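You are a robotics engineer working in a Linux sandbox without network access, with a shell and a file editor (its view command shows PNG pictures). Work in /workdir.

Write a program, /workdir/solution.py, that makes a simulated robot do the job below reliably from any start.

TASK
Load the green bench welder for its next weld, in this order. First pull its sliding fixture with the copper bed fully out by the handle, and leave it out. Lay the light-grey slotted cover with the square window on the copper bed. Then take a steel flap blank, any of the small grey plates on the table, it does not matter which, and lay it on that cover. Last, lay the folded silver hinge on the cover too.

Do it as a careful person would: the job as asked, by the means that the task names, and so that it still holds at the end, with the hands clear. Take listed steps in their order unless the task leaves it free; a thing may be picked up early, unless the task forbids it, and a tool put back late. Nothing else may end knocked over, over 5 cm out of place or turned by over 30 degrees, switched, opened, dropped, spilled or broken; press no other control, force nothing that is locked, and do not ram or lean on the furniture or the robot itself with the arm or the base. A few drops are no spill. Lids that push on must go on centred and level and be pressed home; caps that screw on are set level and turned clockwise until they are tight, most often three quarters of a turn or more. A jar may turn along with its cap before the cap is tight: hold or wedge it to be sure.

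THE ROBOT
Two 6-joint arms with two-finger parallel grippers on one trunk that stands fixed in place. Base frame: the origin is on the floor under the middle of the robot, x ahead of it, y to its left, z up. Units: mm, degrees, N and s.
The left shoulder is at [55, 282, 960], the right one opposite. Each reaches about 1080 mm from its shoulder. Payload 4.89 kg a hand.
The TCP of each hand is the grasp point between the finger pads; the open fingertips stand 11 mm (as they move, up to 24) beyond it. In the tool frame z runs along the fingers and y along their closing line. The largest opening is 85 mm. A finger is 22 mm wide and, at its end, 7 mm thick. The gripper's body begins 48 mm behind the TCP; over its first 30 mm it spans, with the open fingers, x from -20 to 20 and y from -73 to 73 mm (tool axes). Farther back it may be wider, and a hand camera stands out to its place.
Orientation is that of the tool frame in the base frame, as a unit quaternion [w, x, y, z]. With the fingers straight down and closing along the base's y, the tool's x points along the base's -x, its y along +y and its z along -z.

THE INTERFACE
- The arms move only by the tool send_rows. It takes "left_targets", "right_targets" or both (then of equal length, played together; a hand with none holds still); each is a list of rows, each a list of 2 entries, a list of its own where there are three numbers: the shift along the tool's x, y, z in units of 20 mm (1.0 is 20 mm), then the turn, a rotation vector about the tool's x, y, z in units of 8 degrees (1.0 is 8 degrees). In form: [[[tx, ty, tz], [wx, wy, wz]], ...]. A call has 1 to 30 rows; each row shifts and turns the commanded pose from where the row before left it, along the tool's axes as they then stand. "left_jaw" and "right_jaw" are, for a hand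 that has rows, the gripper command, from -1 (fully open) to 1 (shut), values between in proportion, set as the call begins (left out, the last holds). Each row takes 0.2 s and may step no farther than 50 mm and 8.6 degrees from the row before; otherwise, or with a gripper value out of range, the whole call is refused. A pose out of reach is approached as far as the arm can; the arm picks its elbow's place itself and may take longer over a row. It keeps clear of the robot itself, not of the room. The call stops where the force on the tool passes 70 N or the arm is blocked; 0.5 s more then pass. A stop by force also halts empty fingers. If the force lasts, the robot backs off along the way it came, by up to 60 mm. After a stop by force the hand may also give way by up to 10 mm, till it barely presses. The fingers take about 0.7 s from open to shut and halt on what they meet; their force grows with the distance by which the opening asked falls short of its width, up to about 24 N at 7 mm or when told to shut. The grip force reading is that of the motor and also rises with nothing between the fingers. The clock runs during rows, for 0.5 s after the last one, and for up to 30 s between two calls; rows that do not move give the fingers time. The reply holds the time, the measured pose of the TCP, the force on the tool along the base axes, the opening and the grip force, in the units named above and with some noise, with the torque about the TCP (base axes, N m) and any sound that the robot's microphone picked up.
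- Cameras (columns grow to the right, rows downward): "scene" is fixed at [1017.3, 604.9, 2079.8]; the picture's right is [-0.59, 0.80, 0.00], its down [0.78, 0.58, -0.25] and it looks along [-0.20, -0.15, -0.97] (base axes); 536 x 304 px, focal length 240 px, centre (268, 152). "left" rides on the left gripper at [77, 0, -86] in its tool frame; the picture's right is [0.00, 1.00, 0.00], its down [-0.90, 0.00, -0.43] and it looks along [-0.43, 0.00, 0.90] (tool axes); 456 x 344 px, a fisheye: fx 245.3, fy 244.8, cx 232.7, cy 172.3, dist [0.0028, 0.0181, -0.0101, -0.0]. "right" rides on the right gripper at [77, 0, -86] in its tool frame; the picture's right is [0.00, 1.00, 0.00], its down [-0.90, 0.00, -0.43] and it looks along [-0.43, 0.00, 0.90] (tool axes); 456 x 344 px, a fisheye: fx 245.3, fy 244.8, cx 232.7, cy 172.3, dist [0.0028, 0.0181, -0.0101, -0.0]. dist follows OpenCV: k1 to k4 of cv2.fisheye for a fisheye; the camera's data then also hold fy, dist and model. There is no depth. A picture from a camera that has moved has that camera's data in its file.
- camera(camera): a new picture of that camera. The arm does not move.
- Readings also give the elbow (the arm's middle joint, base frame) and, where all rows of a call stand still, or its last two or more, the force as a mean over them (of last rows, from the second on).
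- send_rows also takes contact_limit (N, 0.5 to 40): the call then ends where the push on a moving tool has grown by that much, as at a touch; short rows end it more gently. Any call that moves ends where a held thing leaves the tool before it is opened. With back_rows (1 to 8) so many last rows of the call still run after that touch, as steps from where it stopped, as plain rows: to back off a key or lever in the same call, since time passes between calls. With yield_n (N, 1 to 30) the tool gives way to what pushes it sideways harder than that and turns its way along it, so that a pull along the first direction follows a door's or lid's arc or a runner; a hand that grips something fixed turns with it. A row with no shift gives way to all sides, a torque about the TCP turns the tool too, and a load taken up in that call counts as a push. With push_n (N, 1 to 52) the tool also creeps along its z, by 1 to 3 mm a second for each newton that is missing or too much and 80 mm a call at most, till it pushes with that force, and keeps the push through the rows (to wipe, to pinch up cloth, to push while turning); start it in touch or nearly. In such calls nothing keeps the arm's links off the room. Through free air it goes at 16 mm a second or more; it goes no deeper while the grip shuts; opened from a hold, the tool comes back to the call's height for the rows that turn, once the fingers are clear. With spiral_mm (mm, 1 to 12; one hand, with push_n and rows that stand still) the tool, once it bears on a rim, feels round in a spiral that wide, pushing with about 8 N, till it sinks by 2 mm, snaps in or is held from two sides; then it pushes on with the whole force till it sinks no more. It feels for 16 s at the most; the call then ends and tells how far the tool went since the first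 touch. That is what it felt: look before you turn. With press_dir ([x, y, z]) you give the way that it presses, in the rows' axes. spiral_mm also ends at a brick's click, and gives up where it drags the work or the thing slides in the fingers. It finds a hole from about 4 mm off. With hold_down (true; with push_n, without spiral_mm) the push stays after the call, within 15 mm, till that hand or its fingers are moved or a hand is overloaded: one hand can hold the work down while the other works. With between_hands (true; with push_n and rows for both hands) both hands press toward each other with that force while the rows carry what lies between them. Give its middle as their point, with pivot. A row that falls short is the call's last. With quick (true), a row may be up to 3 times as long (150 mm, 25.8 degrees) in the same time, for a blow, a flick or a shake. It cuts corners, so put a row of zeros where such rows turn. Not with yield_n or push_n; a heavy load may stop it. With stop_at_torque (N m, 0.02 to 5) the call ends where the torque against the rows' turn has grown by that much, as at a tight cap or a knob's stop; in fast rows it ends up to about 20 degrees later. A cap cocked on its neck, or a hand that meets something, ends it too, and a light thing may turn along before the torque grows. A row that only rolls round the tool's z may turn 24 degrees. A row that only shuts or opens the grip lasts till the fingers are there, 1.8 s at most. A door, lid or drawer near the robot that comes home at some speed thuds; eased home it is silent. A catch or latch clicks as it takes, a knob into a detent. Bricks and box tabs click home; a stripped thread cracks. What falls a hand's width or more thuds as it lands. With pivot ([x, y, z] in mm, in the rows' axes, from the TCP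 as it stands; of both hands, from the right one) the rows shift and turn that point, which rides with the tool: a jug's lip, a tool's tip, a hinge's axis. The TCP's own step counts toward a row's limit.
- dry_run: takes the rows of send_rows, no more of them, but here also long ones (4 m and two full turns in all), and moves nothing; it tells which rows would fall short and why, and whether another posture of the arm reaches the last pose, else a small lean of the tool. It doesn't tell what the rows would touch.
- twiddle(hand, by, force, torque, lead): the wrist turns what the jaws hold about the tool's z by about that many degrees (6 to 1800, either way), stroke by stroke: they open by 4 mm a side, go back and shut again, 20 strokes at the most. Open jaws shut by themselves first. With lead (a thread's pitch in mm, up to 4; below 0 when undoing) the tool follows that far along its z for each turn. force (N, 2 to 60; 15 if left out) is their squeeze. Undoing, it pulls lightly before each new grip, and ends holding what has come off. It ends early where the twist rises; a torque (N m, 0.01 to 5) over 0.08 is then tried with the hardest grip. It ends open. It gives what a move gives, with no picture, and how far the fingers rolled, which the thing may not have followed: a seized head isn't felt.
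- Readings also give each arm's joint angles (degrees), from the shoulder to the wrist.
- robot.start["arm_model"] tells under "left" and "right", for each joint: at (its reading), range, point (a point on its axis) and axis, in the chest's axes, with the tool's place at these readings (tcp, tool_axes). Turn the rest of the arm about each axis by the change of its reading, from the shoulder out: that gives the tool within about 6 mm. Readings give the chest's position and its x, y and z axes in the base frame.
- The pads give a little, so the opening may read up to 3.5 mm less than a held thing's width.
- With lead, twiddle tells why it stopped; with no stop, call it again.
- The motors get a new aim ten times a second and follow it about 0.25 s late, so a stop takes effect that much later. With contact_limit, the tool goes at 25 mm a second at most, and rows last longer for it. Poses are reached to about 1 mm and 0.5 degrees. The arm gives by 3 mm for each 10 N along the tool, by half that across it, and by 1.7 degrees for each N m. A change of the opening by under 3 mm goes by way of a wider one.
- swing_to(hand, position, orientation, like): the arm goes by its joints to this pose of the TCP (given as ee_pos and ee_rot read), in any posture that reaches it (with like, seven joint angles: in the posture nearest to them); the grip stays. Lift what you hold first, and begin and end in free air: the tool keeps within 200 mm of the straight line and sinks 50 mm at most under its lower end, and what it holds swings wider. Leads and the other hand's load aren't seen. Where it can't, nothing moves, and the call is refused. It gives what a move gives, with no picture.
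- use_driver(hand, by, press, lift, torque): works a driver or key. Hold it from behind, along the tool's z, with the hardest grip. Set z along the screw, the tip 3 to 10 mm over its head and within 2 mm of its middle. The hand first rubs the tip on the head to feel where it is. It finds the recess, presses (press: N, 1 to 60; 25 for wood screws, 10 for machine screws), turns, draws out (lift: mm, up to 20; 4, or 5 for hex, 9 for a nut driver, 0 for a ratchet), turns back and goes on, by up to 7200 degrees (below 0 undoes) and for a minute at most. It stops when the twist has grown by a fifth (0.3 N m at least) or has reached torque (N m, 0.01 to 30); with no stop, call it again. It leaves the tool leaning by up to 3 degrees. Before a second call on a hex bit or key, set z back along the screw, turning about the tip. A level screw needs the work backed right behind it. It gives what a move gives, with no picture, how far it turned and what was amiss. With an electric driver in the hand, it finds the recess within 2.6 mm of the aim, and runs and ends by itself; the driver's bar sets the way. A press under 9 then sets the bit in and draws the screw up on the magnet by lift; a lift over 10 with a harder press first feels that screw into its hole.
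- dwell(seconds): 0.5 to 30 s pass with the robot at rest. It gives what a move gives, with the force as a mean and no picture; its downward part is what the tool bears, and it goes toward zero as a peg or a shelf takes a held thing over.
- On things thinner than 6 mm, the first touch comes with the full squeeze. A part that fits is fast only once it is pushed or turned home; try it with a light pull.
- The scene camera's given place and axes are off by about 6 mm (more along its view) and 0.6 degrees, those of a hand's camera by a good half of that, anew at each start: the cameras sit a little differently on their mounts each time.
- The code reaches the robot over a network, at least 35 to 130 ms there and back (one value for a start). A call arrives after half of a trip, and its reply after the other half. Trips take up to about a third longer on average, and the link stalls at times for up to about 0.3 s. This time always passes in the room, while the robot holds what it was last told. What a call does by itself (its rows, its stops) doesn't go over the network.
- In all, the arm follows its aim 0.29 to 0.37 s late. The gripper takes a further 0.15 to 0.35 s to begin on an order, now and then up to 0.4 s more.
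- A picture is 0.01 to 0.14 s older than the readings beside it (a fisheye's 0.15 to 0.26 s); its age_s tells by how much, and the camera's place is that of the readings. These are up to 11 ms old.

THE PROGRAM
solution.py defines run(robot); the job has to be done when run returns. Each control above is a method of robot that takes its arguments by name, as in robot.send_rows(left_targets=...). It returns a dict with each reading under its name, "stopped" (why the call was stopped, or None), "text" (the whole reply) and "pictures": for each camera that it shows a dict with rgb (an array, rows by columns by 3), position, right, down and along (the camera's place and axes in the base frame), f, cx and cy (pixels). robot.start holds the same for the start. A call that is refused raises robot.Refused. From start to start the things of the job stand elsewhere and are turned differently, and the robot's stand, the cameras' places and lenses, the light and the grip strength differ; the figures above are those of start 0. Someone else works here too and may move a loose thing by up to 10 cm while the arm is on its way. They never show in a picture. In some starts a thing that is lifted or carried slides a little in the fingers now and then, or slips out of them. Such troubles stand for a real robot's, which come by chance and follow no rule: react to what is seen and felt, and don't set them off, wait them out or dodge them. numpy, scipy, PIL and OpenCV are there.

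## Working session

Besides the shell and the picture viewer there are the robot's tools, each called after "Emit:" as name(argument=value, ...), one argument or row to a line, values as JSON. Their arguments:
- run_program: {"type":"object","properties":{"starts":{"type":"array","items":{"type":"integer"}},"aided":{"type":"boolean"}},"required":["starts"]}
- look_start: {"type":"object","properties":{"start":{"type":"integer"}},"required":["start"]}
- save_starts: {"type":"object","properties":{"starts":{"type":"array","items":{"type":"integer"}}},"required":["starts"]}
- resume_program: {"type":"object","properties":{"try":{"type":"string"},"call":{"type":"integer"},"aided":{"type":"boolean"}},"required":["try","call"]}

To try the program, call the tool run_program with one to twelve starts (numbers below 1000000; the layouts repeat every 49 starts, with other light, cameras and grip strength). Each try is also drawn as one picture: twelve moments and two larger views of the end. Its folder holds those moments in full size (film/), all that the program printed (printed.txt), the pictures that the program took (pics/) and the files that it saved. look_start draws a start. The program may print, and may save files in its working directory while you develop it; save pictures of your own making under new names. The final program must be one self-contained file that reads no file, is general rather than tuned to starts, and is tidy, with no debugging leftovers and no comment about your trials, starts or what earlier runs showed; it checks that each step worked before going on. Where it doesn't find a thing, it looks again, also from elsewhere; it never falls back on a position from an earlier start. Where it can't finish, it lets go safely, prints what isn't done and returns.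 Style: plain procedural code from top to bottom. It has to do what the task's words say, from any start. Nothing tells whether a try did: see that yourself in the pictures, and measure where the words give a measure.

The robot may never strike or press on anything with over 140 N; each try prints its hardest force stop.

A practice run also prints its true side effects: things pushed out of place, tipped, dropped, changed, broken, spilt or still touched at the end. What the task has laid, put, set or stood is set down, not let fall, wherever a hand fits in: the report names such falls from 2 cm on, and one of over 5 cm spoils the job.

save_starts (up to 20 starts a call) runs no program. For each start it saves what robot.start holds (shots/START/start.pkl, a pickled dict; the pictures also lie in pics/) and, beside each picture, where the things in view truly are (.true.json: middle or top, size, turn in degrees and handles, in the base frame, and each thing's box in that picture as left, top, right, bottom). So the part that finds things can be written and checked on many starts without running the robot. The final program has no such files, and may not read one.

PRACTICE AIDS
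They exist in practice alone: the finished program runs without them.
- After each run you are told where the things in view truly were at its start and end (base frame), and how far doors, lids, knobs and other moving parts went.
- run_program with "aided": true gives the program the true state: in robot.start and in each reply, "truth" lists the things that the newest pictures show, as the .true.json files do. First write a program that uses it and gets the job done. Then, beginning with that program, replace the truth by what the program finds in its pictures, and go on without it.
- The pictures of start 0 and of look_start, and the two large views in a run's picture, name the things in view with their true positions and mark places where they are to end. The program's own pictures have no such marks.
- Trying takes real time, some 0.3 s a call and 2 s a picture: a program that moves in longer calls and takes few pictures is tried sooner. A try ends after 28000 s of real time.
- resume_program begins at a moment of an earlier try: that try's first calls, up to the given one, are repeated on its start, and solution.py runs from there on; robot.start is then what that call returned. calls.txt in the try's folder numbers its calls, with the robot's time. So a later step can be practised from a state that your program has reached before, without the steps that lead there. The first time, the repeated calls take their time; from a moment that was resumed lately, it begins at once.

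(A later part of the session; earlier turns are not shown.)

Emit:
run_program(
  starts=[19,17,23,28],
  aided=true,
)

```text
start 19: the program ran to its end; ended at 718 s after 330 calls; force stops 0; side effects: none; picture: runs/027_start19/film.png
truly, at the start (base frame, mm): welding shuttle middle [1107.0, -40.0, 778.0], slid to 0.0 (shut 0.0, open 105.0); slotted vent cover middle [792.0, 190.0, 754.0], turned 73.0 degrees; welding nest top [1110.0, -40.0, 786.0], turned -90.0 degrees; steel flap blank middle [770.0, -220.0, 751.0], turned 0.0 degrees; butt hinge middle [733.0, -60.0, 753.0], turned -69.0 degrees; steel flap blank middle [1052.0, 884.0, 755.0], turned -73.0 degrees; steel flap blank middle [1116.0, 919.0, 756.0], turned -64.0 degrees; steel flap blank middle [1215.0, 865.0, 758.0], turned -33.0 degrees; steel flap blank middle [1173.0, 757.0, 760.0], turned -71.0 degrees; steel flap blank middle [1191.0, 776.0, 761.0], turned -66.0 degrees; steel flap blank middle [1192.0, 691.0, 757.0], turned -112.0 degrees; steel flap blank middle [1196.0, 697.0, 757.0], turned -106.0 degrees; steel flap blank middle [1204.0, 714.0, 759.0], turned -107.0 degrees; steel flap blank middle [1212.0, 729.0, 759.0], turned -90.0 degrees; steel flap blank middle [1223.0, 743.0, 758.0], turned -90.0 degrees; steel flap blank middle [1230.0, 758.0, 758.0], turned -109.0 degrees
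truly, at the end (base frame, mm): welding shuttle middle [1002.0, -40.0, 778.0], slid to 105.0 (shut 0.0, open 105.0); slotted vent cover middle [1005.0, -41.0, 790.0], turned 180.0 degrees; welding nest top [1005.0, -40.0, 786.0], turned -90.0 degrees; steel flap blank middle [1019.0, -85.0, 795.0], turned 1.0 degrees; steel flap blank middle [1215.0, 865.0, 758.0], turned -33.0 degrees; steel flap blank middle [1191.0, 776.0, 761.0], turned -66.0 degrees; steel flap blank middle [1192.0, 691.0, 757.0], turned -112.0 degrees; steel flap blank middle [1196.0, 697.0, 757.0], turned -106.0 degrees; steel flap blank middle [1204.0, 714.0, 759.0], turned -107.0 degrees; steel flap blank middle [1212.0, 729.0, 759.0], turned -90.0 degrees; steel flap blank middle [1223.0, 743.0, 758.0], turned -90.0 degrees; steel flap blank middle [1230.0, 758.0, 758.0], turned -109.0 degrees; steel flap blank middle [1230.0, 772.0, 759.0], turned -109.0 degrees; steel flap blank middle [1246.0, 791.0, 759.0], turned -112.0 degrees; steel flap blank middle [1115.0, 717.0, 765.0], turned -43.0 degrees; steel flap blank middle [1052.0, 888.0, 761.0], turned -44.0 degrees
truly, parts that move: welding shuttle slides from 0 (shut) to 105 (open) mm: 0 at the start, 0 to 105 on the way, 105 at the end
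DROP cover [-11.66   0.43  36.15]
Trying again: induced drop
SEEK cover 4 pics [-11.54   0.89   2.59] yaw -179.33 tilt [ 2.48 -0.09] TRUE [(array([-10.85,   1.13,   6.92]), -179.0, 3)]
Trying again: the cover is not in the fingers as it should be
SEEK cover 4 pics [-11.12   1.6    5.04] yaw -177.94 tilt [ 2.41 -1.31] TRUE [(array([-10.84,   1.26,   9.21]), -178.0, 3)]
DROP cover [-0.37 -1.24 32.56]
Trying again: induced drop
SEEK cover 4 pics [1.74 0.87 5.11] yaw 177.71 tilt [ 0.13 -0.06] TRUE [(array([2.13, 1.12, 9.  ]), 178.0, 0)]
DROP cover [-0.85 -2.57 34.16]
Trying again: induced drop
SEEK cover 4 pics [-5.16 -3.85  4.49] yaw 174.58 tilt [-0.22  0.31] TRUE [(array([-5.74, -3.56,  9.15]), 175.0, 0)]
DROP flap [-72.65 -83.91  14.03]
Trying again: induced drop
SEEK flap 4 pics [-121.04  -99.81  -35.68] yaw 157.63 tilt [ 0.63 -0.01] TRUE [(array([-120.84,  -99.76,  -34.92]), -23.0, 0)]
SEEK flap 4 pics [-156.72 -121.14  -36.18] yaw 157.04 tilt [-0.4   0.21] TRUE [(array([-156.93, -121.03,  -35.17]), -23.0, 0)]
Trying again: stopped in row 1 (right hand): the held thing left the tool; the commanded pose is now the measured one
SEEK flap 4 pics [-154.31 -117.77  -35.77] yaw 157.30 tilt [1.17 0.03] TRUE [(array([-153.82, -117.82,  -35.16]), -23.0, 0)]
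DROP hinge [-38.72 -22.5   15.03]
Trying again: induced drop
SEEK hinge 4 pics [-38.1  -23.01   7.71] yaw -2.34 tilt [2.49 0.34] TRUE [(array([-38.72, -23.03,  10.8 ]), -3.0, 0)]
The welder is loaded.
end 330 calls 717.9 s

start 17: the program ran to its end; ended at 636 s after 329 calls; force stops 0; side effects: none; picture: runs/027_start17/film.png
truly, at the start (base frame, mm): welding shuttle middle [1057.0, -40.0, 778.0], slid to 0.0 (shut 0.0, open 105.0); slotted vent cover middle [826.0, 189.0, 754.0], turned -96.0 degrees; welding nest top [1060.0, -40.0, 786.0], turned -90.0 degrees; steel flap blank middle [720.0, -220.0, 751.0], turned 0.0 degrees; butt hinge middle [799.0, 47.0, 753.0], turned 72.0 degrees; steel flap blank middle [1165.0, 865.0, 758.0], turned -33.0 degrees; steel flap blank middle [1123.0, 757.0, 760.0], turned -71.0 degrees; steel flap blank middle [1141.0, 776.0, 761.0], turned -66.0 degrees; steel flap blank middle [1142.0, 691.0, 757.0], turned -112.0 degrees; steel flap blank middle [1146.0, 697.0, 757.0], turned -106.0 degrees; steel flap blank middle [1154.0, 714.0, 759.0], turned -107.0 degrees; steel flap blank middle [1162.0, 730.0, 759.0], turned -90.0 degrees; steel flap blank middle [1173.0, 743.0, 758.0], turned -90.0 degrees; steel flap blank middle [1180.0, 758.0, 758.0], turned -109.0 degrees; steel flap blank middle [1180.0, 772.0, 759.0], turned -109.0 degrees; steel flap blank middle [1191.0, 785.0, 759.0], turned -115.0 degrees
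truly, at the end (base frame, mm): welding shuttle middle [953.0, -40.0, 778.0], slid to 104.5 (shut 0.0, open 105.0); slotted vent cover middle [955.0, -42.0, 790.0], turned -180.0 degrees; welding nest top [955.0, -40.0, 786.0], turned -90.0 degrees; steel flap blank middle [969.0, -58.0, 795.0], turned 1.0 degrees; steel flap blank middle [1165.0, 865.0, 758.0], turned -33.0 degrees; steel flap blank middle [1123.0, 757.0, 760.0], turned -71.0 degrees; steel flap blank middle [1141.0, 776.0, 761.0], turned -66.0 degrees; steel flap blank middle [1142.0, 691.0, 757.0], turned -112.0 degrees; steel flap blank middle [1146.0, 697.0, 757.0], turned -106.0 degrees; steel flap blank middle [1154.0, 714.0, 759.0], turned -107.0 degrees; steel flap blank middle [1162.0, 730.0, 759.0], turned -90.0 degrees; steel flap blank middle [1173.0, 743.0, 758.0], turned -90.0 degrees; steel flap blank middle [1180.0, 758.0, 758.0], turned -109.0 degrees; steel flap blank middle [1180.0, 772.0, 759.0], turned -109.0 degrees; steel flap blank middle [1191.0, 785.0, 759.0], turned -115.0 degrees; steel flap blank middle [1196.0, 791.0, 759.0], turned -112.0 degrees
truly, parts that move: welding shuttle slides from 0 (shut) to 105 (open) mm: 0 at the start, 0 to 105 on the way, 104.5 at the end
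DROP cover [-7.79 -0.42 33.07]
Trying again: induced drop
SEEK cover 4 pics [-9.25  0.4   2.81] yaw 179.49 tilt [ 2.69 -0.04] TRUE [(array([-9.19,  0.28,  6.86]), 180.0, 3)]
DROP cover [-9.76 -1.9  20.04]
Trying again: induced drop
SEEK cover 4 pics [-9.99 -0.81  4.58] yaw 178.96 tilt [2.61 1.11] TRUE [(array([-10.09,  -0.72,   8.82]), 179.0, 3)]
DROP cover [ 0.23  2.01 34.47]
Trying again: induced drop
SEEK cover 4 pics [1.   1.73 4.9 ] yaw -176.67 tilt [ 0.15 -0.11] TRUE [(array([1.1 , 1.88, 8.54]), -177.0, 0)]
DROP flap [-32.12 -45.93  14.07]
Trying again: induced drop
SEEK flap 4 pics [-32.32 -44.36   8.29] yaw -2.44 tilt [ 1.24 -0.43] TRUE [(array([-32.1 , -44.72,   9.02]), -2.0, 0)]
DROP hinge [-61.24 -53.11  14.07]
Trying again: induced drop
SEEK hinge 4 pics [-88.08 -77.25 -17.1 ] yaw -13.42 tilt [-5.59 27.61] TRUE [(array([-87.49, -78.39, -14.97]), -11.0, 28)]
The welder is loaded.
end 329 calls 635.8 s

start 23: the program ran to its end; ended at 886 s after 375 calls; force stops 0; side effects: none; picture: runs/027_start23/film.png
truly, at the start (base frame, mm): welding shuttle middle [1107.0, -40.0, 778.0], slid to 0.0 (shut 0.0, open 105.0); slotted vent cover middle [709.0, 335.0, 754.0], turned -174.0 degrees; welding nest top [1110.0, -40.0, 786.0], turned -90.0 degrees; steel flap blank middle [770.0, -220.0, 751.0], turned 0.0 degrees; butt hinge middle [841.0, -57.0, 753.0], turned 43.0 degrees; steel flap blank middle [1215.0, 865.0, 758.0], turned -33.0 degrees; steel flap blank middle [1173.0, 757.0, 760.0], turned -71.0 degrees; steel flap blank middle [1191.0, 776.0, 761.0], turned -66.0 degrees; steel flap blank middle [1192.0, 691.0, 757.0], turned -112.0 degrees; steel flap blank middle [1196.0, 697.0, 757.0], turned -106.0 degrees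; steel flap blank middle [1204.0, 714.0, 759.0], turned -107.0 degrees; steel flap blank middle [1212.0, 729.0, 759.0], turned -90.0 degrees; steel flap blank middle [1223.0, 743.0, 758.0], turned -90.0 degrees; steel flap blank middle [1230.0, 758.0, 758.0], turned -109.0 degrees; steel flap blank middle [1230.0, 772.0, 759.0], turned -109.0 degrees; steel flap blank middle [1241.0, 785.0, 759.0], turned -115.0 degrees
truly, at the end (base frame, mm): welding shuttle middle [1002.0, -40.0, 778.0], slid to 105.0 (shut 0.0, open 105.0); slotted vent cover middle [1004.0, -41.0, 790.0], turned 180.0 degrees; welding nest top [1005.0, -40.0, 786.0], turned -90.0 degrees; steel flap blank middle [1017.0, -86.0, 795.0], turned 0.0 degrees; butt hinge middle [917.0, -63.0, 771.0], turned 1.0 degrees; steel flap blank middle [1215.0, 865.0, 758.0], turned -33.0 degrees; steel flap blank middle [1173.0, 757.0, 760.0], turned -71.0 degrees; steel flap blank middle [1191.0, 776.0, 761.0], turned -66.0 degrees; steel flap blank middle [1192.0, 691.0, 757.0], turned -112.0 degrees; steel flap blank middle [1196.0, 697.0, 757.0], turned -106.0 degrees; steel flap blank middle [1204.0, 714.0, 759.0], turned -107.0 degrees; steel flap blank middle [1212.0, 729.0, 759.0], turned -90.0 degrees; steel flap blank middle [1223.0, 743.0, 758.0], turned -90.0 degrees; steel flap blank middle [1230.0, 758.0, 758.0], turned -109.0 degrees; steel flap blank middle [1230.0, 772.0, 759.0], turned -109.0 degrees; steel flap blank middle [1246.0, 791.0, 759.0], turned -112.0 degrees
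truly, parts that move: welding shuttle slides from 0 (shut) to 105 (open) mm: 0 at the start, 0 to 105 on the way, 105 at the end
 -1.59  34.14]
Trying again: induced drop
SEEK cover 4 pics [-83.07  -3.83  -5.27] yaw 173.60 tilt [-11.62  -1.27] TRUE [(array([-83.88,  -4.17,  -2.18]), 173.0, 11)]
DROP cover [ 0.22  1.86 34.19]
Trying again: induced drop
SEEK cover 4 pics [1.53 1.3  4.76] yaw -177.67 tilt [0.1  0.05] TRUE [(array([1.96, 0.97, 8.1 ]), -178.0, 0)]
Trying again: stopped in row 10 (right hand): the held thing left the tool; the commanded pose is now the measured one
SEEK flap 4 pics [-126.5  -106.58  -35.98] yaw -0.28 tilt [-0.01 -0.18] TRUE [(array([-126.61, -107.27,  -35.41]), 0.0, 0)]
DROP hinge [-56.41 -40.31  14.85]
Trying again: induced drop
SEEK hinge 5 pics [-77.51 -21.75 -36.09] yaw 17.91 tilt [ 0. -0.] TRUE [(array([-87.83, -22.48, -15.44]), 1.0, 29)]
Trying again: no hand can get at the hinge
SEEK hinge 5 pics [-75.82 -21.8  -35.82] yaw 21.77 tilt [ 0. -0.] TRUE [(array([-87.97, -22.51, -15.16]), 1.0, 29)]
Trying again: no hand can get at the hinge
SEEK hinge 5 pics [-75.94 -21.89 -36.21] yaw 21.63 tilt [ 0. -0.] TRUE [(array([-88.  , -22.41, -15.56]), 1.0, 29)]
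Trying again: no hand can get at the hinge
SEEK hinge 5 pics [-75.7  -22.02 -36.19] yaw 21.93 tilt [ 0. -0.] TRUE [(array([-88.04, -22.56, -15.53]), 1.0, 29)]
Trying again: no hand can get at the hinge
SEEK hinge 5 pics [-76.13 -22.07 -35.8 ] yaw 21.24 tilt [ 0. -0.] TRUE [(array([-87.99, -22.67, -15.14]), 1.0, 29)]
Trying again: no hand can get at the hinge
SEEK hinge 5 pics [-75.64 -21.95 -36.03] yaw 22.05 tilt [ 0. -0.] TRUE [(array([-87.71, -22.66, -15.38]), 1.0, 29)]
Trying again: no hand can get at the hinge
SEEK hinge 5 pics [-75.91 -21.79 -35.91] yaw 21.71 tilt [ 0. -0.] TRUE [(array([-88.02, -22.46, -15.25]), 1.0, 29)]
Trying again: no hand can get at the hinge
SEEK hinge 5 pics [-75.77 -21.6  -36.12] yaw 21.61 tilt [ 0. -0.] TRUE [(array([-87.79, -22.51, -15.46]), 1.0, 29)]
Trying again: no hand can get at the hinge
SEEK hinge 5 pics [-76.05 -21.86 -35.92] yaw 21.58 tilt [ 0. -0.] TRUE [(array([-88.06, -22.46, -15.26]), 1.0, 29)]
Trying again: no hand can get at the hinge
SEEK hinge 5 pics [-75.34 -21.74 -35.92] yaw 21.05 tilt [ 0. -0.] TRUE [(array([-87.88, -22.53, -15.26]), 1.0, 29)]
Trying again: no hand can get at the hinge
SEEK hinge 5 pics [-76.05 -21.78 -36.08] yaw 21.47 tilt [ 0. -0.] TRUE [(array([-87.96, -22.51, -15.42]), 1.0, 29)]
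Trying again: no hand can get at the hinge
Not done: lay the hinge on the cover; confirm that the flap blank still lies on the cover
end 375 calls 885.7 s

start 28: the program ran to its end; ended at 639 s after 305 calls; force stops 0; side effects: none; picture: runs/027_start28/film.png
truly, at the start (base frame, mm): welding shuttle middle [1057.0, -40.0, 778.0], slid to 0.0 (shut 0.0, open 105.0); slotted vent cover middle [736.0, 191.0, 754.0], turned -74.0 degrees; welding nest top [1060.0, -40.0, 786.0], turned -90.0 degrees; steel flap blank middle [720.0, -220.0, 751.0], turned 0.0 degrees; butt hinge middle [650.0, -64.0, 753.0], turned -50.0 degrees; steel flap blank middle [1066.0, 919.0, 756.0], turned -64.0 degrees; steel flap blank middle [1165.0, 865.0, 758.0], turned -33.0 degrees; steel flap blank middle [1123.0, 757.0, 760.0], turned -71.0 degrees; steel flap blank middle [1141.0, 776.0, 761.0], turned -66.0 degrees; steel flap blank middle [1142.0, 691.0, 757.0], turned -112.0 degrees; steel flap blank middle [1146.0, 697.0, 757.0], turned -106.0 degrees; steel flap blank middle [1154.0, 714.0, 759.0], turned -107.0 degrees; steel flap blank middle [1162.0, 730.0, 759.0], turned -90.0 degrees; steel flap blank middle [1173.0, 743.0, 758.0], turned -90.0 degrees; steel flap blank middle [1180.0, 758.0, 758.0], turned -109.0 degrees; steel flap blank middle [1180.0, 772.0, 759.0], turned -109.0 degrees
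truly, at the end (base frame, mm): welding shuttle middle [953.0, -40.0, 778.0], slid to 104.6 (shut 0.0, open 105.0); slotted vent cover middle [954.0, -41.0, 790.0], turned 180.0 degrees; welding nest top [955.0, -40.0, 786.0], turned -90.0 degrees; steel flap blank middle [967.0, -57.0, 795.0], turned 0.0 degrees; steel flap blank middle [1165.0, 865.0, 758.0], turned -33.0 degrees; steel flap blank middle [1141.0, 776.0, 761.0], turned -66.0 degrees; steel flap blank middle [1146.0, 697.0, 757.0], turned -106.0 degrees; steel flap blank middle [1154.0, 714.0, 759.0], turned -107.0 degrees; steel flap blank middle [1162.0, 730.0, 759.0], turned -90.0 degrees; steel flap blank middle [1173.0, 743.0, 758.0], turned -90.0 degrees; steel flap blank middle [1180.0, 758.0, 758.0], turned -109.0 degrees; steel flap blank middle [1180.0, 772.0, 759.0], turned -109.0 degrees; steel flap blank middle [1196.0, 791.0, 759.0], turned -112.0 degrees; steel flap blank middle [1005.0, 694.0, 758.0], turned -44.0 degrees; steel flap blank middle [1065.0, 717.0, 765.0], turned -43.0 degrees; steel flap blank middle [1002.0, 888.0, 761.0], turned -44.0 degrees
truly, parts that move: welding shuttle slides from 0 (shut) to 105 (open) mm: 0 at the start, 0 to 105 on the way, 104.6 at the end
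DROP cover [ 0.21  1.29 32.75]
Trying again: induced drop
SEEK cover 4 pics [1.69 3.91 4.27] yaw -178.47 tilt [-2.73 -1.13] TRUE [(array([2.17, 3.56, 7.81]), -179.0, 3)]
DROP cover [ 1.71  3.36 22.44]
Trying again: induced drop
SEEK cover 4 pics [1.31 4.71 4.43] yaw -178.63 tilt [-2.64 -1.05] TRUE [(array([1.08, 4.36, 8.04]), -179.0, 3)]
DROP cover [ 0.3   3.02 19.59]
Trying again: induced drop
SEEK cover 4 pics [0.99 4.63 3.25] yaw 179.29 tilt [-0.51 -1.27] TRUE [(array([1.11, 4.7 , 6.99]), 179.0, 1)]
DROP flap [-23.12 -40.11  13.98]
Trying again: induced drop
SEEK flap 4 pics [-23.88 -39.64   8.77] yaw -179.55 tilt [-0.42 -0.32] TRUE [(array([-23.09, -39.5 ,   9.  ]), 0.0, 0)]
DROP hinge [-73.05 -69.55  13.98]
Trying again: induced drop
SEEK hinge 4 pics [-97.17 -95.41 -35.4 ] yaw -19.97 tilt [0.01 0.01] TRUE [(array([-97.3 , -94.91, -33.19]), -20.0, 0)]
SEEK hinge 4 pics [-135.49 -120.64  -35.72] yaw -20.44 tilt [ 1.01 -0.04] TRUE [(array([-135.4 , -120.9 ,  -33.15]), -20.0, 0)]
The welder is loaded.
end 305 calls 639.0 s
```

```bash
cd /workdir && grep -B9 -A3 "not in the fingers" runs/027_start19/trace.txt | cut -c1-190; grep -c "seat_cover" runs/027_*/trace.txt; for s in 19 17 23 28; do grep "fit hinge\|fit flap" runs/027_start$s/trace.txt | tail -2 | cut -c1-150; done
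```

```text
  fit fixture #106 [1004.85  -40.12  786.08] yaw 0.06 tilt [0.04 0.08] OK match 0.73 TRUE [1005.0, -40.0, 786.0] -90.0 
  fit cover #110 [993.3  -39.24 788.67] yaw -179.28 tilt [ 2.48 -0.09] OK match 0.80 TRUE [994.0, -39.0, 793.0] -179.0 3
SEEK cover 4 pics [-11.54   0.89   2.59] yaw -179.33 tilt [ 2.48 -0.09] TRUE [(array([-10.85,   1.13,   6.92]), -179.0, 3)]
  plan cover ['right'] ('right', 'grip', array([48.48, -7.48, 25.79]), array([-0.18, -0.5 , -0.85]), 'goal', '[1004.72  -40.12  789.74] yaw -179.94 tilt [-4.  0.]')
> take:right,cover #110 t=228
  fit cover #112 [993.42 -39.57 788.66] yaw -179.27 tilt [ 2.48 -0.09] OK match 0.89 TRUE [994.0, -39.0, 793.0] -179.0 3
  fit cover #114 [993.16 -39.47 788.68] yaw -179.45 tilt [ 2.48 -0.08] OK match 0.82 TRUE [994.0, -39.0, 793.0] -179.0 3
   #118 right stop: None p [945.8, -32.1, 816.8] F [-0.3, -1.5, 0.5] w 19.9 g 22.5
  fit cover #120 [998.99 -39.2  802.13] yaw 172.23 tilt [-0.28  3.2 ] NO match 0.19 TRUE [993.0, -39.0, 809.0] -177.0 5
Trying again: the cover is not in the fingers as it should be
   #121 right stop: TOUCH p [946.6, -32.6, 818.6] F [1.0, -0.8, 0.2] w 18.9 g 22.9
   #122 right stop: None p [946.6, -32.6, 818.7] F [-1.0, -0.7, 0.3] w 38.5 g 0.0
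> load:cover #123 t=260
runs/027_start17/trace.txt:1
runs/027_start19/trace.txt:1
runs/027_start23/trace.txt:1
runs/027_start28/trace.txt:1
  fit hinge #324 [966.31 -62.99 793.82] yaw -2.53 tilt [0. 0.] OK match 0.75 TRUE [966.0, -63.0, 797.0] -3.0 0
  fit flap #328 [1019.09  -85.1   793.93] yaw -179.46 tilt [-0. -0.] OK match 0.37 TRUE [1019.0, -85.0, 795.0] 1.0 0
  fit hinge #323 [921.72 -56.4  794.1 ] yaw -0.08 tilt [0. 0.] OK match 0.77 TRUE [921.0, -57.0, 797.0] 0.0 0
  fit flap #327 [968.86 -57.51 794.22] yaw 1.17 tilt [0. 0.] OK match 0.45 TRUE [969.0, -58.0, 795.0] 1.0 0
  fit hinge #371 [854.35 -90.19 749.11] yaw -99.05 tilt [-0.47 -1.27] NO match 0.04 TRUE [917.0, -63.0, 771.0] 1.0 29
  fit hinge #373 [928.91 -62.27 750.34] yaw 21.51 tilt [ 0. -0.] OK match 0.50 TRUE [917.0, -63.0, 771.0] 1.0 29
  fit hinge #299 [920.74 -58.45 794.18] yaw 1.03 tilt [0. 0.] OK match 0.81 TRUE [921.0, -58.0, 797.0] 1.0 0
  fit flap #303 [967.21 -57.3  794.07] yaw 179.73 tilt [ 0. -0.] OK match 0.48 TRUE [967.0, -57.0, 795.0] 0.0 0
```

```bash
cd /workdir && cat dev/main.py dev/hook.py > solution.py
```

```text
(no output)
```

Emit:
run_program(
  starts=[29,30,31,32,33,34,0,11,13,27],
  aided=true,
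)

```text
start 29: the program ran to its end; ended at 349 s after 189 calls; force stops 0; side effects: none; picture: runs/028_start29/film.png
truly, at the start (base frame, mm): welding shuttle middle [1057.0, -40.0, 778.0], slid to 0.0 (shut 0.0, open 105.0); slotted vent cover middle [720.0, 314.0, 754.0], turned -131.0 degrees; welding nest top [1060.0, -40.0, 786.0], turned -90.0 degrees; steel flap blank middle [720.0, -220.0, 751.0], turned 0.0 degrees; butt hinge middle [617.0, 132.0, 753.0], turned -98.0 degrees; steel flap blank middle [1165.0, 865.0, 758.0], turned -33.0 degrees; steel flap blank middle [1123.0, 757.0, 760.0], turned -71.0 degrees; steel flap blank middle [1141.0, 776.0, 761.0], turned -66.0 degrees; steel flap blank middle [1142.0, 691.0, 757.0], turned -112.0 degrees; steel flap blank middle [1146.0, 697.0, 757.0], turned -106.0 degrees; steel flap blank middle [1154.0, 714.0, 759.0], turned -107.0 degrees; steel flap blank middle [1162.0, 730.0, 759.0], turned -90.0 degrees; steel flap blank middle [1173.0, 743.0, 758.0], turned -90.0 degrees; steel flap blank middle [1180.0, 758.0, 758.0], turned -109.0 degrees; steel flap blank middle [1180.0, 772.0, 759.0], turned -109.0 degrees; steel flap blank middle [1191.0, 785.0, 759.0], turned -115.0 degrees
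truly, at the end (base frame, mm): welding shuttle middle [952.0, -40.0, 778.0], slid to 104.9 (shut 0.0, open 105.0); slotted vent cover middle [955.0, -39.0, 790.0], turned -180.0 degrees; welding nest top [955.0, -40.0, 786.0], turned -90.0 degrees; steel flap blank middle [970.0, -54.0, 795.0], turned 1.0 degrees; steel flap blank middle [1165.0, 865.0, 758.0], turned -33.0 degrees; steel flap blank middle [1123.0, 757.0, 760.0], turned -71.0 degrees; steel flap blank middle [1141.0, 776.0, 761.0], turned -66.0 degrees; steel flap blank middle [1142.0, 691.0, 757.0], turned -112.0 degrees; steel flap blank middle [1146.0, 697.0, 757.0], turned -106.0 degrees; steel flap blank middle [1154.0, 714.0, 759.0], turned -107.0 degrees; steel flap blank middle [1162.0, 730.0, 759.0], turned -90.0 degrees; steel flap blank middle [1173.0, 743.0, 758.0], turned -90.0 degrees; steel flap blank middle [1180.0, 758.0, 758.0], turned -109.0 degrees; steel flap blank middle [1180.0, 772.0, 759.0], turned -109.0 degrees; steel flap blank middle [1191.0, 785.0, 759.0], turned -115.0 degrees; steel flap blank middle [1196.0, 791.0, 759.0], turned -112.0 degrees
truly, parts that move: welding shuttle slides from 0 (shut) to 105 (open) mm: 0 at the start, 0 to 105 on the way, 104.9 at the end
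The welder is loaded.
end 189 calls 348.6 s

start 30: the program ran to its end; ended at 334 s after 186 calls; force stops 0; side effects: none; picture: runs/028_start30/film.png
truly, at the start (base frame, mm): welding shuttle middle [1107.0, -90.0, 778.0], slid to 0.0 (shut 0.0, open 105.0); slotted vent cover middle [750.0, 332.0, 754.0], turned 63.0 degrees; welding nest top [1110.0, -90.0, 786.0], turned -90.0 degrees; steel flap blank middle [770.0, -270.0, 751.0], turned 0.0 degrees; butt hinge middle [799.0, -85.0, 753.0], turned 5.0 degrees; steel flap blank middle [1215.0, 815.0, 758.0], turned -33.0 degrees; steel flap blank middle [1173.0, 707.0, 760.0], turned -71.0 degrees; steel flap blank middle [1191.0, 726.0, 761.0], turned -66.0 degrees; steel flap blank middle [1192.0, 641.0, 757.0], turned -112.0 degrees; steel flap blank middle [1196.0, 647.0, 757.0], turned -106.0 degrees; steel flap blank middle [1204.0, 664.0, 759.0], turned -107.0 degrees; steel flap blank middle [1212.0, 679.0, 759.0], turned -90.0 degrees; steel flap blank middle [1223.0, 693.0, 758.0], turned -90.0 degrees; steel flap blank middle [1230.0, 708.0, 758.0], turned -109.0 degrees; steel flap blank middle [1230.0, 722.0, 759.0], turned -109.0 degrees; steel flap blank middle [1241.0, 735.0, 759.0], turned -115.0 degrees
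truly, at the end (base frame, mm): welding shuttle middle [1002.0, -90.0, 778.0], slid to 105.0 (shut 0.0, open 105.0); slotted vent cover middle [1004.0, -92.0, 790.0], turned -180.0 degrees; welding nest top [1005.0, -90.0, 786.0], turned -90.0 degrees; steel flap blank middle [1017.0, -121.0, 795.0], turned 1.0 degrees; steel flap blank middle [1215.0, 815.0, 758.0], turned -33.0 degrees; steel flap blank middle [1191.0, 726.0, 761.0], turned -66.0 degrees; steel flap blank middle [1192.0, 641.0, 757.0], turned -112.0 degrees; steel flap blank middle [1196.0, 647.0, 757.0], turned -106.0 degrees; steel flap blank middle [1204.0, 664.0, 759.0], turned -107.0 degrees; steel flap blank middle [1212.0, 679.0, 759.0], turned -90.0 degrees; steel flap blank middle [1223.0, 693.0, 758.0], turned -90.0 degrees; steel flap blank middle [1230.0, 708.0, 758.0], turned -109.0 degrees; steel flap blank middle [1230.0, 722.0, 759.0], turned -109.0 degrees; steel flap blank middle [1241.0, 735.0, 759.0], turned -115.0 degrees; steel flap blank middle [1246.0, 741.0, 759.0], turned -112.0 degrees; steel flap blank middle [1115.0, 667.0, 765.0], turned -43.0 degrees
truly, parts that move: welding shuttle slides from 0 (shut) to 105 (open) mm: 0 at the start, 0 to 105 on the way, 105 at the end
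Trying again: stopped in row 6 (right hand): the held thing left the tool; the commanded pose is now the measured one
The welder is loaded.
end 186 calls 334.1 s

start 31: the program ran to its end; ended at 324 s after 166 calls; force stops 0; side effects: none; picture: runs/028_start31/film.png
truly, at the start (base frame, mm): welding shuttle middle [1107.0, -40.0, 778.0], slid to 0.0 (shut 0.0, open 105.0); slotted vent cover middle [759.0, 375.0, 754.0], turned 42.0 degrees; welding nest top [1110.0, -40.0, 786.0], turned -90.0 degrees; steel flap blank middle [770.0, -220.0, 751.0], turned 0.0 degrees; butt hinge middle [657.0, -121.0, 753.0], turned 3.0 degrees; steel flap blank middle [1215.0, 865.0, 758.0], turned -33.0 degrees; steel flap blank middle [1191.0, 776.0, 761.0], turned -66.0 degrees; steel flap blank middle [1192.0, 691.0, 757.0], turned -112.0 degrees; steel flap blank middle [1196.0, 697.0, 757.0], turned -106.0 degrees; steel flap blank middle [1204.0, 714.0, 759.0], turned -107.0 degrees; steel flap blank middle [1212.0, 729.0, 759.0], turned -90.0 degrees; steel flap blank middle [1223.0, 743.0, 758.0], turned -90.0 degrees; steel flap blank middle [1230.0, 758.0, 758.0], turned -109.0 degrees; steel flap blank middle [1230.0, 772.0, 759.0], turned -109.0 degrees; steel flap blank middle [1241.0, 785.0, 759.0], turned -115.0 degrees; steel flap blank middle [1246.0, 791.0, 759.0], turned -112.0 degrees
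truly, at the end (base frame, mm): welding shuttle middle [1002.0, -40.0, 778.0], slid to 105.0 (shut 0.0, open 105.0); slotted vent cover middle [1004.0, -42.0, 790.0], turned -180.0 degrees; welding nest top [1005.0, -40.0, 786.0], turned -90.0 degrees; steel flap blank middle [1017.0, -85.0, 795.0], turned 1.0 degrees; steel flap blank middle [1215.0, 865.0, 758.0], turned -33.0 degrees; steel flap blank middle [1191.0, 776.0, 761.0], turned -66.0 degrees; steel flap blank middle [1192.0, 691.0, 757.0], turned -112.0 degrees; steel flap blank middle [1196.0, 697.0, 757.0], turned -106.0 degrees; steel flap blank middle [1204.0, 714.0, 759.0], turned -107.0 degrees; steel flap blank middle [1212.0, 729.0, 759.0], turned -90.0 degrees; steel flap blank middle [1223.0, 743.0, 758.0], turned -90.0 degrees; steel flap blank middle [1230.0, 758.0, 758.0], turned -109.0 degrees; steel flap blank middle [1230.0, 772.0, 759.0], turned -109.0 degrees; steel flap blank middle [1241.0, 785.0, 759.0], turned -115.0 degrees; steel flap blank middle [1246.0, 791.0, 759.0], turned -112.0 degrees; steel flap blank middle [1115.0, 717.0, 765.0], turned -43.0 degrees
truly, parts that move: welding shuttle slides from 0 (shut) to 105 (open) mm: 0 at the start, 0 to 105 on the way, 105 at the end
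The welder is loaded.
end 166 calls 324.0 s

start 32: the program ran to its end; ended at 305 s after 166 calls; force stops 0; side effects: none; picture: runs/028_start32/film.png
truly, at the start (base frame, mm): welding shuttle middle [1057.0, 10.0, 778.0], slid to 0.0 (shut 0.0, open 105.0); slotted vent cover middle [688.0, 515.0, 754.0], turned 117.0 degrees; welding nest top [1060.0, 10.0, 786.0], turned -90.0 degrees; steel flap blank middle [720.0, -170.0, 751.0], turned 0.0 degrees; butt hinge middle [624.0, -46.0, 753.0], turned -165.0 degrees; steel flap blank middle [1165.0, 915.0, 758.0], turned -33.0 degrees; steel flap blank middle [1123.0, 807.0, 760.0], turned -71.0 degrees; steel flap blank middle [1141.0, 826.0, 761.0], turned -66.0 degrees; steel flap blank middle [1142.0, 741.0, 757.0], turned -112.0 degrees; steel flap blank middle [1146.0, 747.0, 757.0], turned -106.0 degrees; steel flap blank middle [1154.0, 764.0, 759.0], turned -107.0 degrees; steel flap blank middle [1162.0, 780.0, 759.0], turned -90.0 degrees; steel flap blank middle [1173.0, 793.0, 758.0], turned -90.0 degrees; steel flap blank middle [1180.0, 808.0, 758.0], turned -109.0 degrees; steel flap blank middle [1180.0, 822.0, 759.0], turned -109.0 degrees; steel flap blank middle [1191.0, 835.0, 759.0], turned -115.0 degrees
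truly, at the end (base frame, mm): welding shuttle middle [952.0, 10.0, 778.0], slid to 105.0 (shut 0.0, open 105.0); slotted vent cover middle [954.0, 8.0, 790.0], turned 180.0 degrees; welding nest top [955.0, 10.0, 786.0], turned -90.0 degrees; steel flap blank middle [967.0, -8.0, 795.0], turned 0.0 degrees; butt hinge middle [919.0, -9.0, 797.0], turned 180.0 degrees; steel flap blank middle [1165.0, 915.0, 758.0], turned -33.0 degrees; steel flap blank middle [1142.0, 826.0, 761.0], turned -66.0 degrees; steel flap blank middle [1142.0, 741.0, 756.0], turned -112.0 degrees; steel flap blank middle [1146.0, 747.0, 757.0], turned -106.0 degrees; steel flap blank middle [1154.0, 764.0, 759.0], turned -107.0 degrees; steel flap blank middle [1162.0, 779.0, 759.0], turned -90.0 degrees; steel flap blank middle [1173.0, 793.0, 758.0], turned -90.0 degrees; steel flap blank middle [1180.0, 808.0, 758.0], turned -109.0 degrees; steel flap blank middle [1181.0, 822.0, 759.0], turned -109.0 degrees; steel flap blank middle [1191.0, 835.0, 759.0], turned -115.0 degrees; steel flap blank middle [1196.0, 841.0, 759.0], turned -112.0 degrees
truly, parts that move: welding shuttle slides from 0 (shut) to 105 (open) mm: 0 at the start, 0 to 105 on the way, 105 at the end
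The welder is loaded.
end 166 calls 304.6 s

start 33: the program ran to its end; ended at 320 s after 171 calls; force stops 0; side effects: none; picture: runs/028_start33/film.png
truly, at the start (base frame, mm): welding shuttle middle [1057.0, -40.0, 778.0], slid to 0.0 (shut 0.0, open 105.0); slotted vent cover middle [688.0, 227.0, 754.0], turned -56.0 degrees; welding nest top [1060.0, -40.0, 786.0], turned -90.0 degrees; steel flap blank middle [720.0, -220.0, 751.0], turned 0.0 degrees; butt hinge middle [685.0, -3.0, 753.0], turned -29.0 degrees; steel flap blank middle [1002.0, 884.0, 755.0], turned -73.0 degrees; steel flap blank middle [1066.0, 919.0, 756.0], turned -64.0 degrees; steel flap blank middle [1165.0, 865.0, 758.0], turned -33.0 degrees; steel flap blank middle [1141.0, 776.0, 761.0], turned -66.0 degrees; steel flap blank middle [1142.0, 691.0, 757.0], turned -112.0 degrees; steel flap blank middle [1146.0, 697.0, 757.0], turned -106.0 degrees; steel flap blank middle [1154.0, 714.0, 759.0], turned -107.0 degrees; steel flap blank middle [1162.0, 730.0, 759.0], turned -90.0 degrees; steel flap blank middle [1173.0, 743.0, 758.0], turned -90.0 degrees; steel flap blank middle [1180.0, 758.0, 758.0], turned -109.0 degrees; steel flap blank middle [1180.0, 772.0, 759.0], turned -109.0 degrees
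truly, at the end (base frame, mm): welding shuttle middle [952.0, -40.0, 778.0], slid to 105.0 (shut 0.0, open 105.0); slotted vent cover middle [954.0, -42.0, 790.0], turned 180.0 degrees; welding nest top [955.0, -40.0, 786.0], turned -90.0 degrees; steel flap blank middle [967.0, -58.0, 795.0], turned 1.0 degrees; steel flap blank middle [1066.0, 919.0, 756.0], turned -64.0 degrees; steel flap blank middle [1165.0, 865.0, 758.0], turned -33.0 degrees; steel flap blank middle [1078.0, 739.0, 758.0], turned -80.0 degrees; steel flap blank middle [1091.0, 743.0, 759.0], turned -82.0 degrees; steel flap blank middle [1096.0, 747.0, 760.0], turned -80.0 degrees; steel flap blank middle [1123.0, 757.0, 760.0], turned -71.0 degrees; steel flap blank middle [1141.0, 776.0, 761.0], turned -66.0 degrees; steel flap blank middle [1142.0, 691.0, 757.0], turned -112.0 degrees; steel flap blank middle [1146.0, 697.0, 757.0], turned -106.0 degrees; steel flap blank middle [1154.0, 714.0, 759.0], turned -107.0 degrees; steel flap blank middle [1162.0, 730.0, 759.0], turned -90.0 degrees; steel flap blank middle [1173.0, 743.0, 758.0], turned -90.0 degrees
truly, parts that move: welding shuttle slides from 0 (shut) to 105 (open) mm: 0 at the start, 0 to 105 on the way, 105 at the end
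The welder is loaded.
end 171 calls 319.9 s

start 34: the program ran to its end; ended at 317 s after 169 calls; force stops 0; side effects: none; picture: runs/028_start34/film.png
truly, at the start (base frame, mm): welding shuttle middle [1057.0, -40.0, 778.0], slid to 0.0 (shut 0.0, open 105.0); slotted vent cover middle [716.0, 246.0, 754.0], turned 54.0 degrees; welding nest top [1060.0, -40.0, 786.0], turned -90.0 degrees; steel flap blank middle [720.0, -220.0, 751.0], turned 0.0 degrees; butt hinge middle [797.0, 54.0, 753.0], turned -10.0 degrees; steel flap blank middle [1165.0, 865.0, 758.0], turned -33.0 degrees; steel flap blank middle [1123.0, 757.0, 760.0], turned -71.0 degrees; steel flap blank middle [1141.0, 776.0, 761.0], turned -66.0 degrees; steel flap blank middle [1142.0, 691.0, 757.0], turned -112.0 degrees; steel flap blank middle [1146.0, 697.0, 757.0], turned -106.0 degrees; steel flap blank middle [1154.0, 714.0, 759.0], turned -107.0 degrees; steel flap blank middle [1162.0, 730.0, 759.0], turned -90.0 degrees; steel flap blank middle [1173.0, 743.0, 758.0], turned -90.0 degrees; steel flap blank middle [1180.0, 758.0, 758.0], turned -109.0 degrees; steel flap blank middle [1180.0, 772.0, 759.0], turned -109.0 degrees; steel flap blank middle [1191.0, 785.0, 759.0], turned -115.0 degrees
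truly, at the end (base frame, mm): welding shuttle middle [952.0, -40.0, 778.0], slid to 105.0 (shut 0.0, open 105.0); slotted vent cover middle [954.0, -42.0, 790.0], turned -180.0 degrees; welding nest top [955.0, -40.0, 786.0], turned -90.0 degrees; steel flap blank middle [967.0, -58.0, 795.0], turned 0.0 degrees; steel flap blank middle [1165.0, 865.0, 758.0], turned -33.0 degrees; steel flap blank middle [1141.0, 776.0, 761.0], turned -66.0 degrees; steel flap blank middle [1146.0, 697.0, 757.0], turned -106.0 degrees; steel flap blank middle [1154.0, 714.0, 759.0], turned -107.0 degrees; steel flap blank middle [1162.0, 730.0, 759.0], turned -90.0 degrees; steel flap blank middle [1173.0, 743.0, 758.0], turned -90.0 degrees; steel flap blank middle [1180.0, 758.0, 758.0], turned -109.0 degrees; steel flap blank middle [1180.0, 772.0, 759.0], turned -109.0 degrees; steel flap blank middle [1196.0, 791.0, 759.0], turned -112.0 degrees; steel flap blank middle [1065.0, 717.0, 765.0], turned -43.0 degrees; steel flap blank middle [1002.0, 888.0, 761.0], turned -44.0 degrees; steel flap blank middle [1020.0, 904.0, 764.0], turned -62.0 degrees
truly, parts that move: welding shuttle slides from 0 (shut) to 105 (open) mm: 0 at the start, 0 to 105 on the way, 105 at the end
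The welder is loaded.
end 169 calls 317.3 s

start 0: the program ran to its end; ended at 300 s after 163 calls; force stops 0; side effects: none; picture: runs/028_start0/film.png
truly, at the start (base frame, mm): welding shuttle middle [1057.0, 10.0, 778.0], slid to 0.0 (shut 0.0, open 105.0); slotted vent cover middle [730.0, 466.0, 754.0], turned 108.0 degrees; welding nest top [1060.0, 10.0, 786.0], turned -90.0 degrees; steel flap blank middle [720.0, -170.0, 751.0], turned 0.0 degrees; butt hinge middle [666.0, -55.0, 753.0], turned 137.0 degrees; steel flap blank middle [1002.0, 934.0, 755.0], turned -73.0 degrees; steel flap blank middle [1035.0, 953.0, 755.0], turned -57.0 degrees; steel flap blank middle [1066.0, 969.0, 756.0], turned -64.0 degrees; steel flap blank middle [1165.0, 915.0, 758.0], turned -33.0 degrees; steel flap blank middle [1123.0, 807.0, 760.0], turned -71.0 degrees; steel flap blank middle [1142.0, 826.0, 761.0], turned -66.0 degrees; steel flap blank middle [1142.0, 741.0, 757.0], turned -112.0 degrees; steel flap blank middle [1146.0, 747.0, 757.0], turned -106.0 degrees; steel flap blank middle [1154.0, 764.0, 759.0], turned -107.0 degrees; steel flap blank middle [1162.0, 780.0, 759.0], turned -90.0 degrees; steel flap blank middle [1173.0, 793.0, 758.0], turned -90.0 degrees
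truly, at the end (base frame, mm): welding shuttle middle [952.0, 10.0, 778.0], slid to 105.0 (shut 0.0, open 105.0); slotted vent cover middle [954.0, 9.0, 790.0], turned -180.0 degrees; welding nest top [955.0, 10.0, 786.0], turned -90.0 degrees; steel flap blank middle [966.0, -7.0, 795.0], turned 1.0 degrees; butt hinge middle [916.0, -8.0, 797.0], turned 1.0 degrees; steel flap blank middle [1165.0, 915.0, 758.0], turned -33.0 degrees; steel flap blank middle [1123.0, 807.0, 760.0], turned -71.0 degrees; steel flap blank middle [1142.0, 826.0, 761.0], turned -66.0 degrees; steel flap blank middle [1142.0, 741.0, 757.0], turned -112.0 degrees; steel flap blank middle [1146.0, 747.0, 757.0], turned -106.0 degrees; steel flap blank middle [1154.0, 764.0, 759.0], turned -107.0 degrees; steel flap blank middle [1162.0, 780.0, 759.0], turned -90.0 degrees; steel flap blank middle [1173.0, 793.0, 758.0], turned -90.0 degrees; steel flap blank middle [1180.0, 808.0, 758.0], turned -109.0 degrees; steel flap blank middle [1180.0, 822.0, 759.0], turned -109.0 degrees; steel flap blank middle [1191.0, 835.0, 759.0], turned -115.0 degrees
truly, parts that move: welding shuttle slides from 0 (shut) to 105 (open) mm: 0 at the start, 0 to 105 on the way, 105 at the end
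The welder is loaded.
end 163 calls 299.6 s

start 11: the program ran to its end; ended at 264 s after 157 calls; force stops 0; side effects: none; picture: runs/028_start11/film.png
truly, at the start (base frame, mm): welding shuttle middle [1107.0, -40.0, 778.0], slid to 0.0 (shut 0.0, open 105.0); slotted vent cover middle [808.0, 182.0, 754.0], turned -159.0 degrees; welding nest top [1110.0, -40.0, 786.0], turned -90.0 degrees; steel flap blank middle [770.0, -220.0, 751.0], turned 0.0 degrees; butt hinge middle [843.0, -6.0, 753.0], turned 158.0 degrees; steel flap blank middle [1052.0, 884.0, 755.0], turned -73.0 degrees; steel flap blank middle [1116.0, 919.0, 756.0], turned -64.0 degrees; steel flap blank middle [1215.0, 865.0, 758.0], turned -33.0 degrees; steel flap blank middle [1173.0, 757.0, 760.0], turned -71.0 degrees; steel flap blank middle [1191.0, 776.0, 761.0], turned -66.0 degrees; steel flap blank middle [1192.0, 691.0, 757.0], turned -112.0 degrees; steel flap blank middle [1196.0, 697.0, 757.0], turned -106.0 degrees; steel flap blank middle [1204.0, 714.0, 759.0], turned -107.0 degrees; steel flap blank middle [1212.0, 729.0, 759.0], turned -90.0 degrees; steel flap blank middle [1223.0, 743.0, 758.0], turned -90.0 degrees; steel flap blank middle [1230.0, 758.0, 758.0], turned -109.0 degrees
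truly, at the end (base frame, mm): welding shuttle middle [1002.0, -40.0, 778.0], slid to 105.0 (shut 0.0, open 105.0); slotted vent cover middle [1004.0, -42.0, 790.0], turned 180.0 degrees; welding nest top [1005.0, -40.0, 786.0], turned -90.0 degrees; steel flap blank middle [1022.0, -84.0, 795.0], turned -1.0 degrees; butt hinge middle [969.0, -58.0, 797.0], turned -180.0 degrees; steel flap blank middle [1215.0, 865.0, 758.0], turned -33.0 degrees; steel flap blank middle [1191.0, 776.0, 761.0], turned -66.0 degrees; steel flap blank middle [1196.0, 697.0, 757.0], turned -106.0 degrees; steel flap blank middle [1204.0, 714.0, 759.0], turned -107.0 degrees; steel flap blank middle [1212.0, 729.0, 759.0], turned -90.0 degrees; steel flap blank middle [1223.0, 743.0, 758.0], turned -90.0 degrees; steel flap blank middle [1230.0, 758.0, 758.0], turned -109.0 degrees; steel flap blank middle [1230.0, 772.0, 759.0], turned -109.0 degrees; steel flap blank middle [1246.0, 791.0, 759.0], turned -112.0 degrees; steel flap blank middle [1115.0, 717.0, 765.0], turned -43.0 degrees; steel flap blank middle [1052.0, 888.0, 761.0], turned -44.0 degrees
truly, parts that move: welding shuttle slides from 0 (shut) to 105 (open) mm: 0 at the start, 0 to 105 on the way, 105 at the end
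The welder is loaded.
end 157 calls 263.8 s

start 13: the program ran to its end; ended at 304 s after 160 calls; force stops 0; side effects: none; picture: runs/028_start13/film.png
truly, at the start (base frame, mm): welding shuttle middle [1057.0, -40.0, 778.0], slid to 0.0 (shut 0.0, open 105.0); slotted vent cover middle [778.0, 457.0, 754.0], turned -70.0 degrees; welding nest top [1060.0, -40.0, 786.0], turned -90.0 degrees; steel flap blank middle [720.0, -220.0, 751.0], turned 0.0 degrees; butt hinge middle [793.0, -185.0, 753.0], turned -22.0 degrees; steel flap blank middle [1002.0, 884.0, 755.0], turned -73.0 degrees; steel flap blank middle [1035.0, 903.0, 755.0], turned -57.0 degrees; steel flap blank middle [1066.0, 919.0, 756.0], turned -64.0 degrees; steel flap blank middle [1165.0, 865.0, 758.0], turned -33.0 degrees; steel flap blank middle [1123.0, 757.0, 760.0], turned -71.0 degrees; steel flap blank middle [1141.0, 776.0, 761.0], turned -66.0 degrees; steel flap blank middle [1142.0, 691.0, 757.0], turned -112.0 degrees; steel flap blank middle [1146.0, 697.0, 757.0], turned -106.0 degrees; steel flap blank middle [1154.0, 714.0, 759.0], turned -107.0 degrees; steel flap blank middle [1162.0, 730.0, 759.0], turned -90.0 degrees; steel flap blank middle [1173.0, 743.0, 758.0], turned -90.0 degrees
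truly, at the end (base frame, mm): welding shuttle middle [952.0, -40.0, 778.0], slid to 105.0 (shut 0.0, open 105.0); slotted vent cover middle [954.0, -42.0, 790.0], turned -180.0 degrees; welding nest top [955.0, -40.0, 786.0], turned -90.0 degrees; steel flap blank middle [968.0, -59.0, 795.0], turned 0.0 degrees; steel flap blank middle [1165.0, 865.0, 758.0], turned -33.0 degrees; steel flap blank middle [1123.0, 757.0, 760.0], turned -71.0 degrees; steel flap blank middle [1141.0, 776.0, 761.0], turned -66.0 degrees; steel flap blank middle [1146.0, 697.0, 757.0], turned -106.0 degrees; steel flap blank middle [1154.0, 714.0, 759.0], turned -107.0 degrees; steel flap blank middle [1162.0, 730.0, 759.0], turned -90.0 degrees; steel flap blank middle [1173.0, 743.0, 758.0], turned -90.0 degrees; steel flap blank middle [1180.0, 758.0, 758.0], turned -109.0 degrees; steel flap blank middle [1180.0, 772.0, 759.0], turned -109.0 degrees; steel flap blank middle [1190.0, 785.0, 759.0], turned -115.0 degrees; steel flap blank middle [1196.0, 791.0, 759.0], turned -112.0 degrees; steel flap blank middle [1005.0, 694.0, 758.0], turned -44.0 degrees
truly, parts that move: welding shuttle slides from 0 (shut) to 105 (open) mm: 0 at the start, 0 to 105 on the way, 105 at the end
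The welder is loaded.
end 160 calls 304.4 s

start 27: the program ran to its end; ended at 266 s after 141 calls; force stops 0; side effects: none; picture: runs/028_start27/film.png
truly, at the start (base frame, mm): welding shuttle middle [1007.0, -40.0, 778.0], slid to 0.0 (shut 0.0, open 105.0); slotted vent cover middle [593.0, 406.0, 754.0], turned -179.0 degrees; welding nest top [1010.0, -40.0, 786.0], turned -90.0 degrees; steel flap blank middle [670.0, -220.0, 751.0], turned 0.0 degrees; butt hinge middle [581.0, -101.0, 753.0], turned 97.0 degrees; steel flap blank middle [952.0, 884.0, 755.0], turned -73.0 degrees; steel flap blank middle [985.0, 903.0, 755.0], turned -57.0 degrees; steel flap blank middle [1016.0, 919.0, 756.0], turned -64.0 degrees; steel flap blank middle [1115.0, 865.0, 758.0], turned -33.0 degrees; steel flap blank middle [1010.0, 732.0, 757.0], turned -73.0 degrees; steel flap blank middle [1073.0, 757.0, 760.0], turned -71.0 degrees; steel flap blank middle [1091.0, 776.0, 761.0], turned -66.0 degrees; steel flap blank middle [1092.0, 691.0, 757.0], turned -112.0 degrees; steel flap blank middle [1096.0, 697.0, 757.0], turned -106.0 degrees; steel flap blank middle [1104.0, 714.0, 759.0], turned -107.0 degrees; steel flap blank middle [1112.0, 730.0, 759.0], turned -90.0 degrees
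truly, at the end (base frame, mm): welding shuttle middle [902.0, -40.0, 778.0], slid to 105.0 (shut 0.0, open 105.0); slotted vent cover middle [904.0, -42.0, 790.0], turned -180.0 degrees; welding nest top [905.0, -40.0, 786.0], turned -90.0 degrees; steel flap blank middle [918.0, -58.0, 795.0], turned 0.0 degrees; butt hinge middle [870.0, -58.0, 797.0], turned 1.0 degrees; steel flap blank middle [1115.0, 865.0, 758.0], turned -33.0 degrees; steel flap blank middle [1091.0, 776.0, 761.0], turned -66.0 degrees; steel flap blank middle [1096.0, 697.0, 757.0], turned -106.0 degrees; steel flap blank middle [1104.0, 714.0, 759.0], turned -107.0 degrees; steel flap blank middle [1112.0, 730.0, 759.0], turned -90.0 degrees; steel flap blank middle [1123.0, 743.0, 758.0], turned -90.0 degrees; steel flap blank middle [1130.0, 758.0, 758.0], turned -109.0 degrees; steel flap blank middle [1130.0, 772.0, 759.0], turned -109.0 degrees; steel flap blank middle [1146.0, 791.0, 759.0], turned -112.0 degrees; steel flap blank middle [955.0, 694.0, 758.0], turned -44.0 degrees; steel flap blank middle [1015.0, 717.0, 765.0], turned -43.0 degrees
truly, parts that move: welding shuttle slides from 0 (shut) to 105 (open) mm: 0 at the start, 0 to 105 on the way, 105 at the end
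The welder is loaded.
end 141 calls 266.0 s
```

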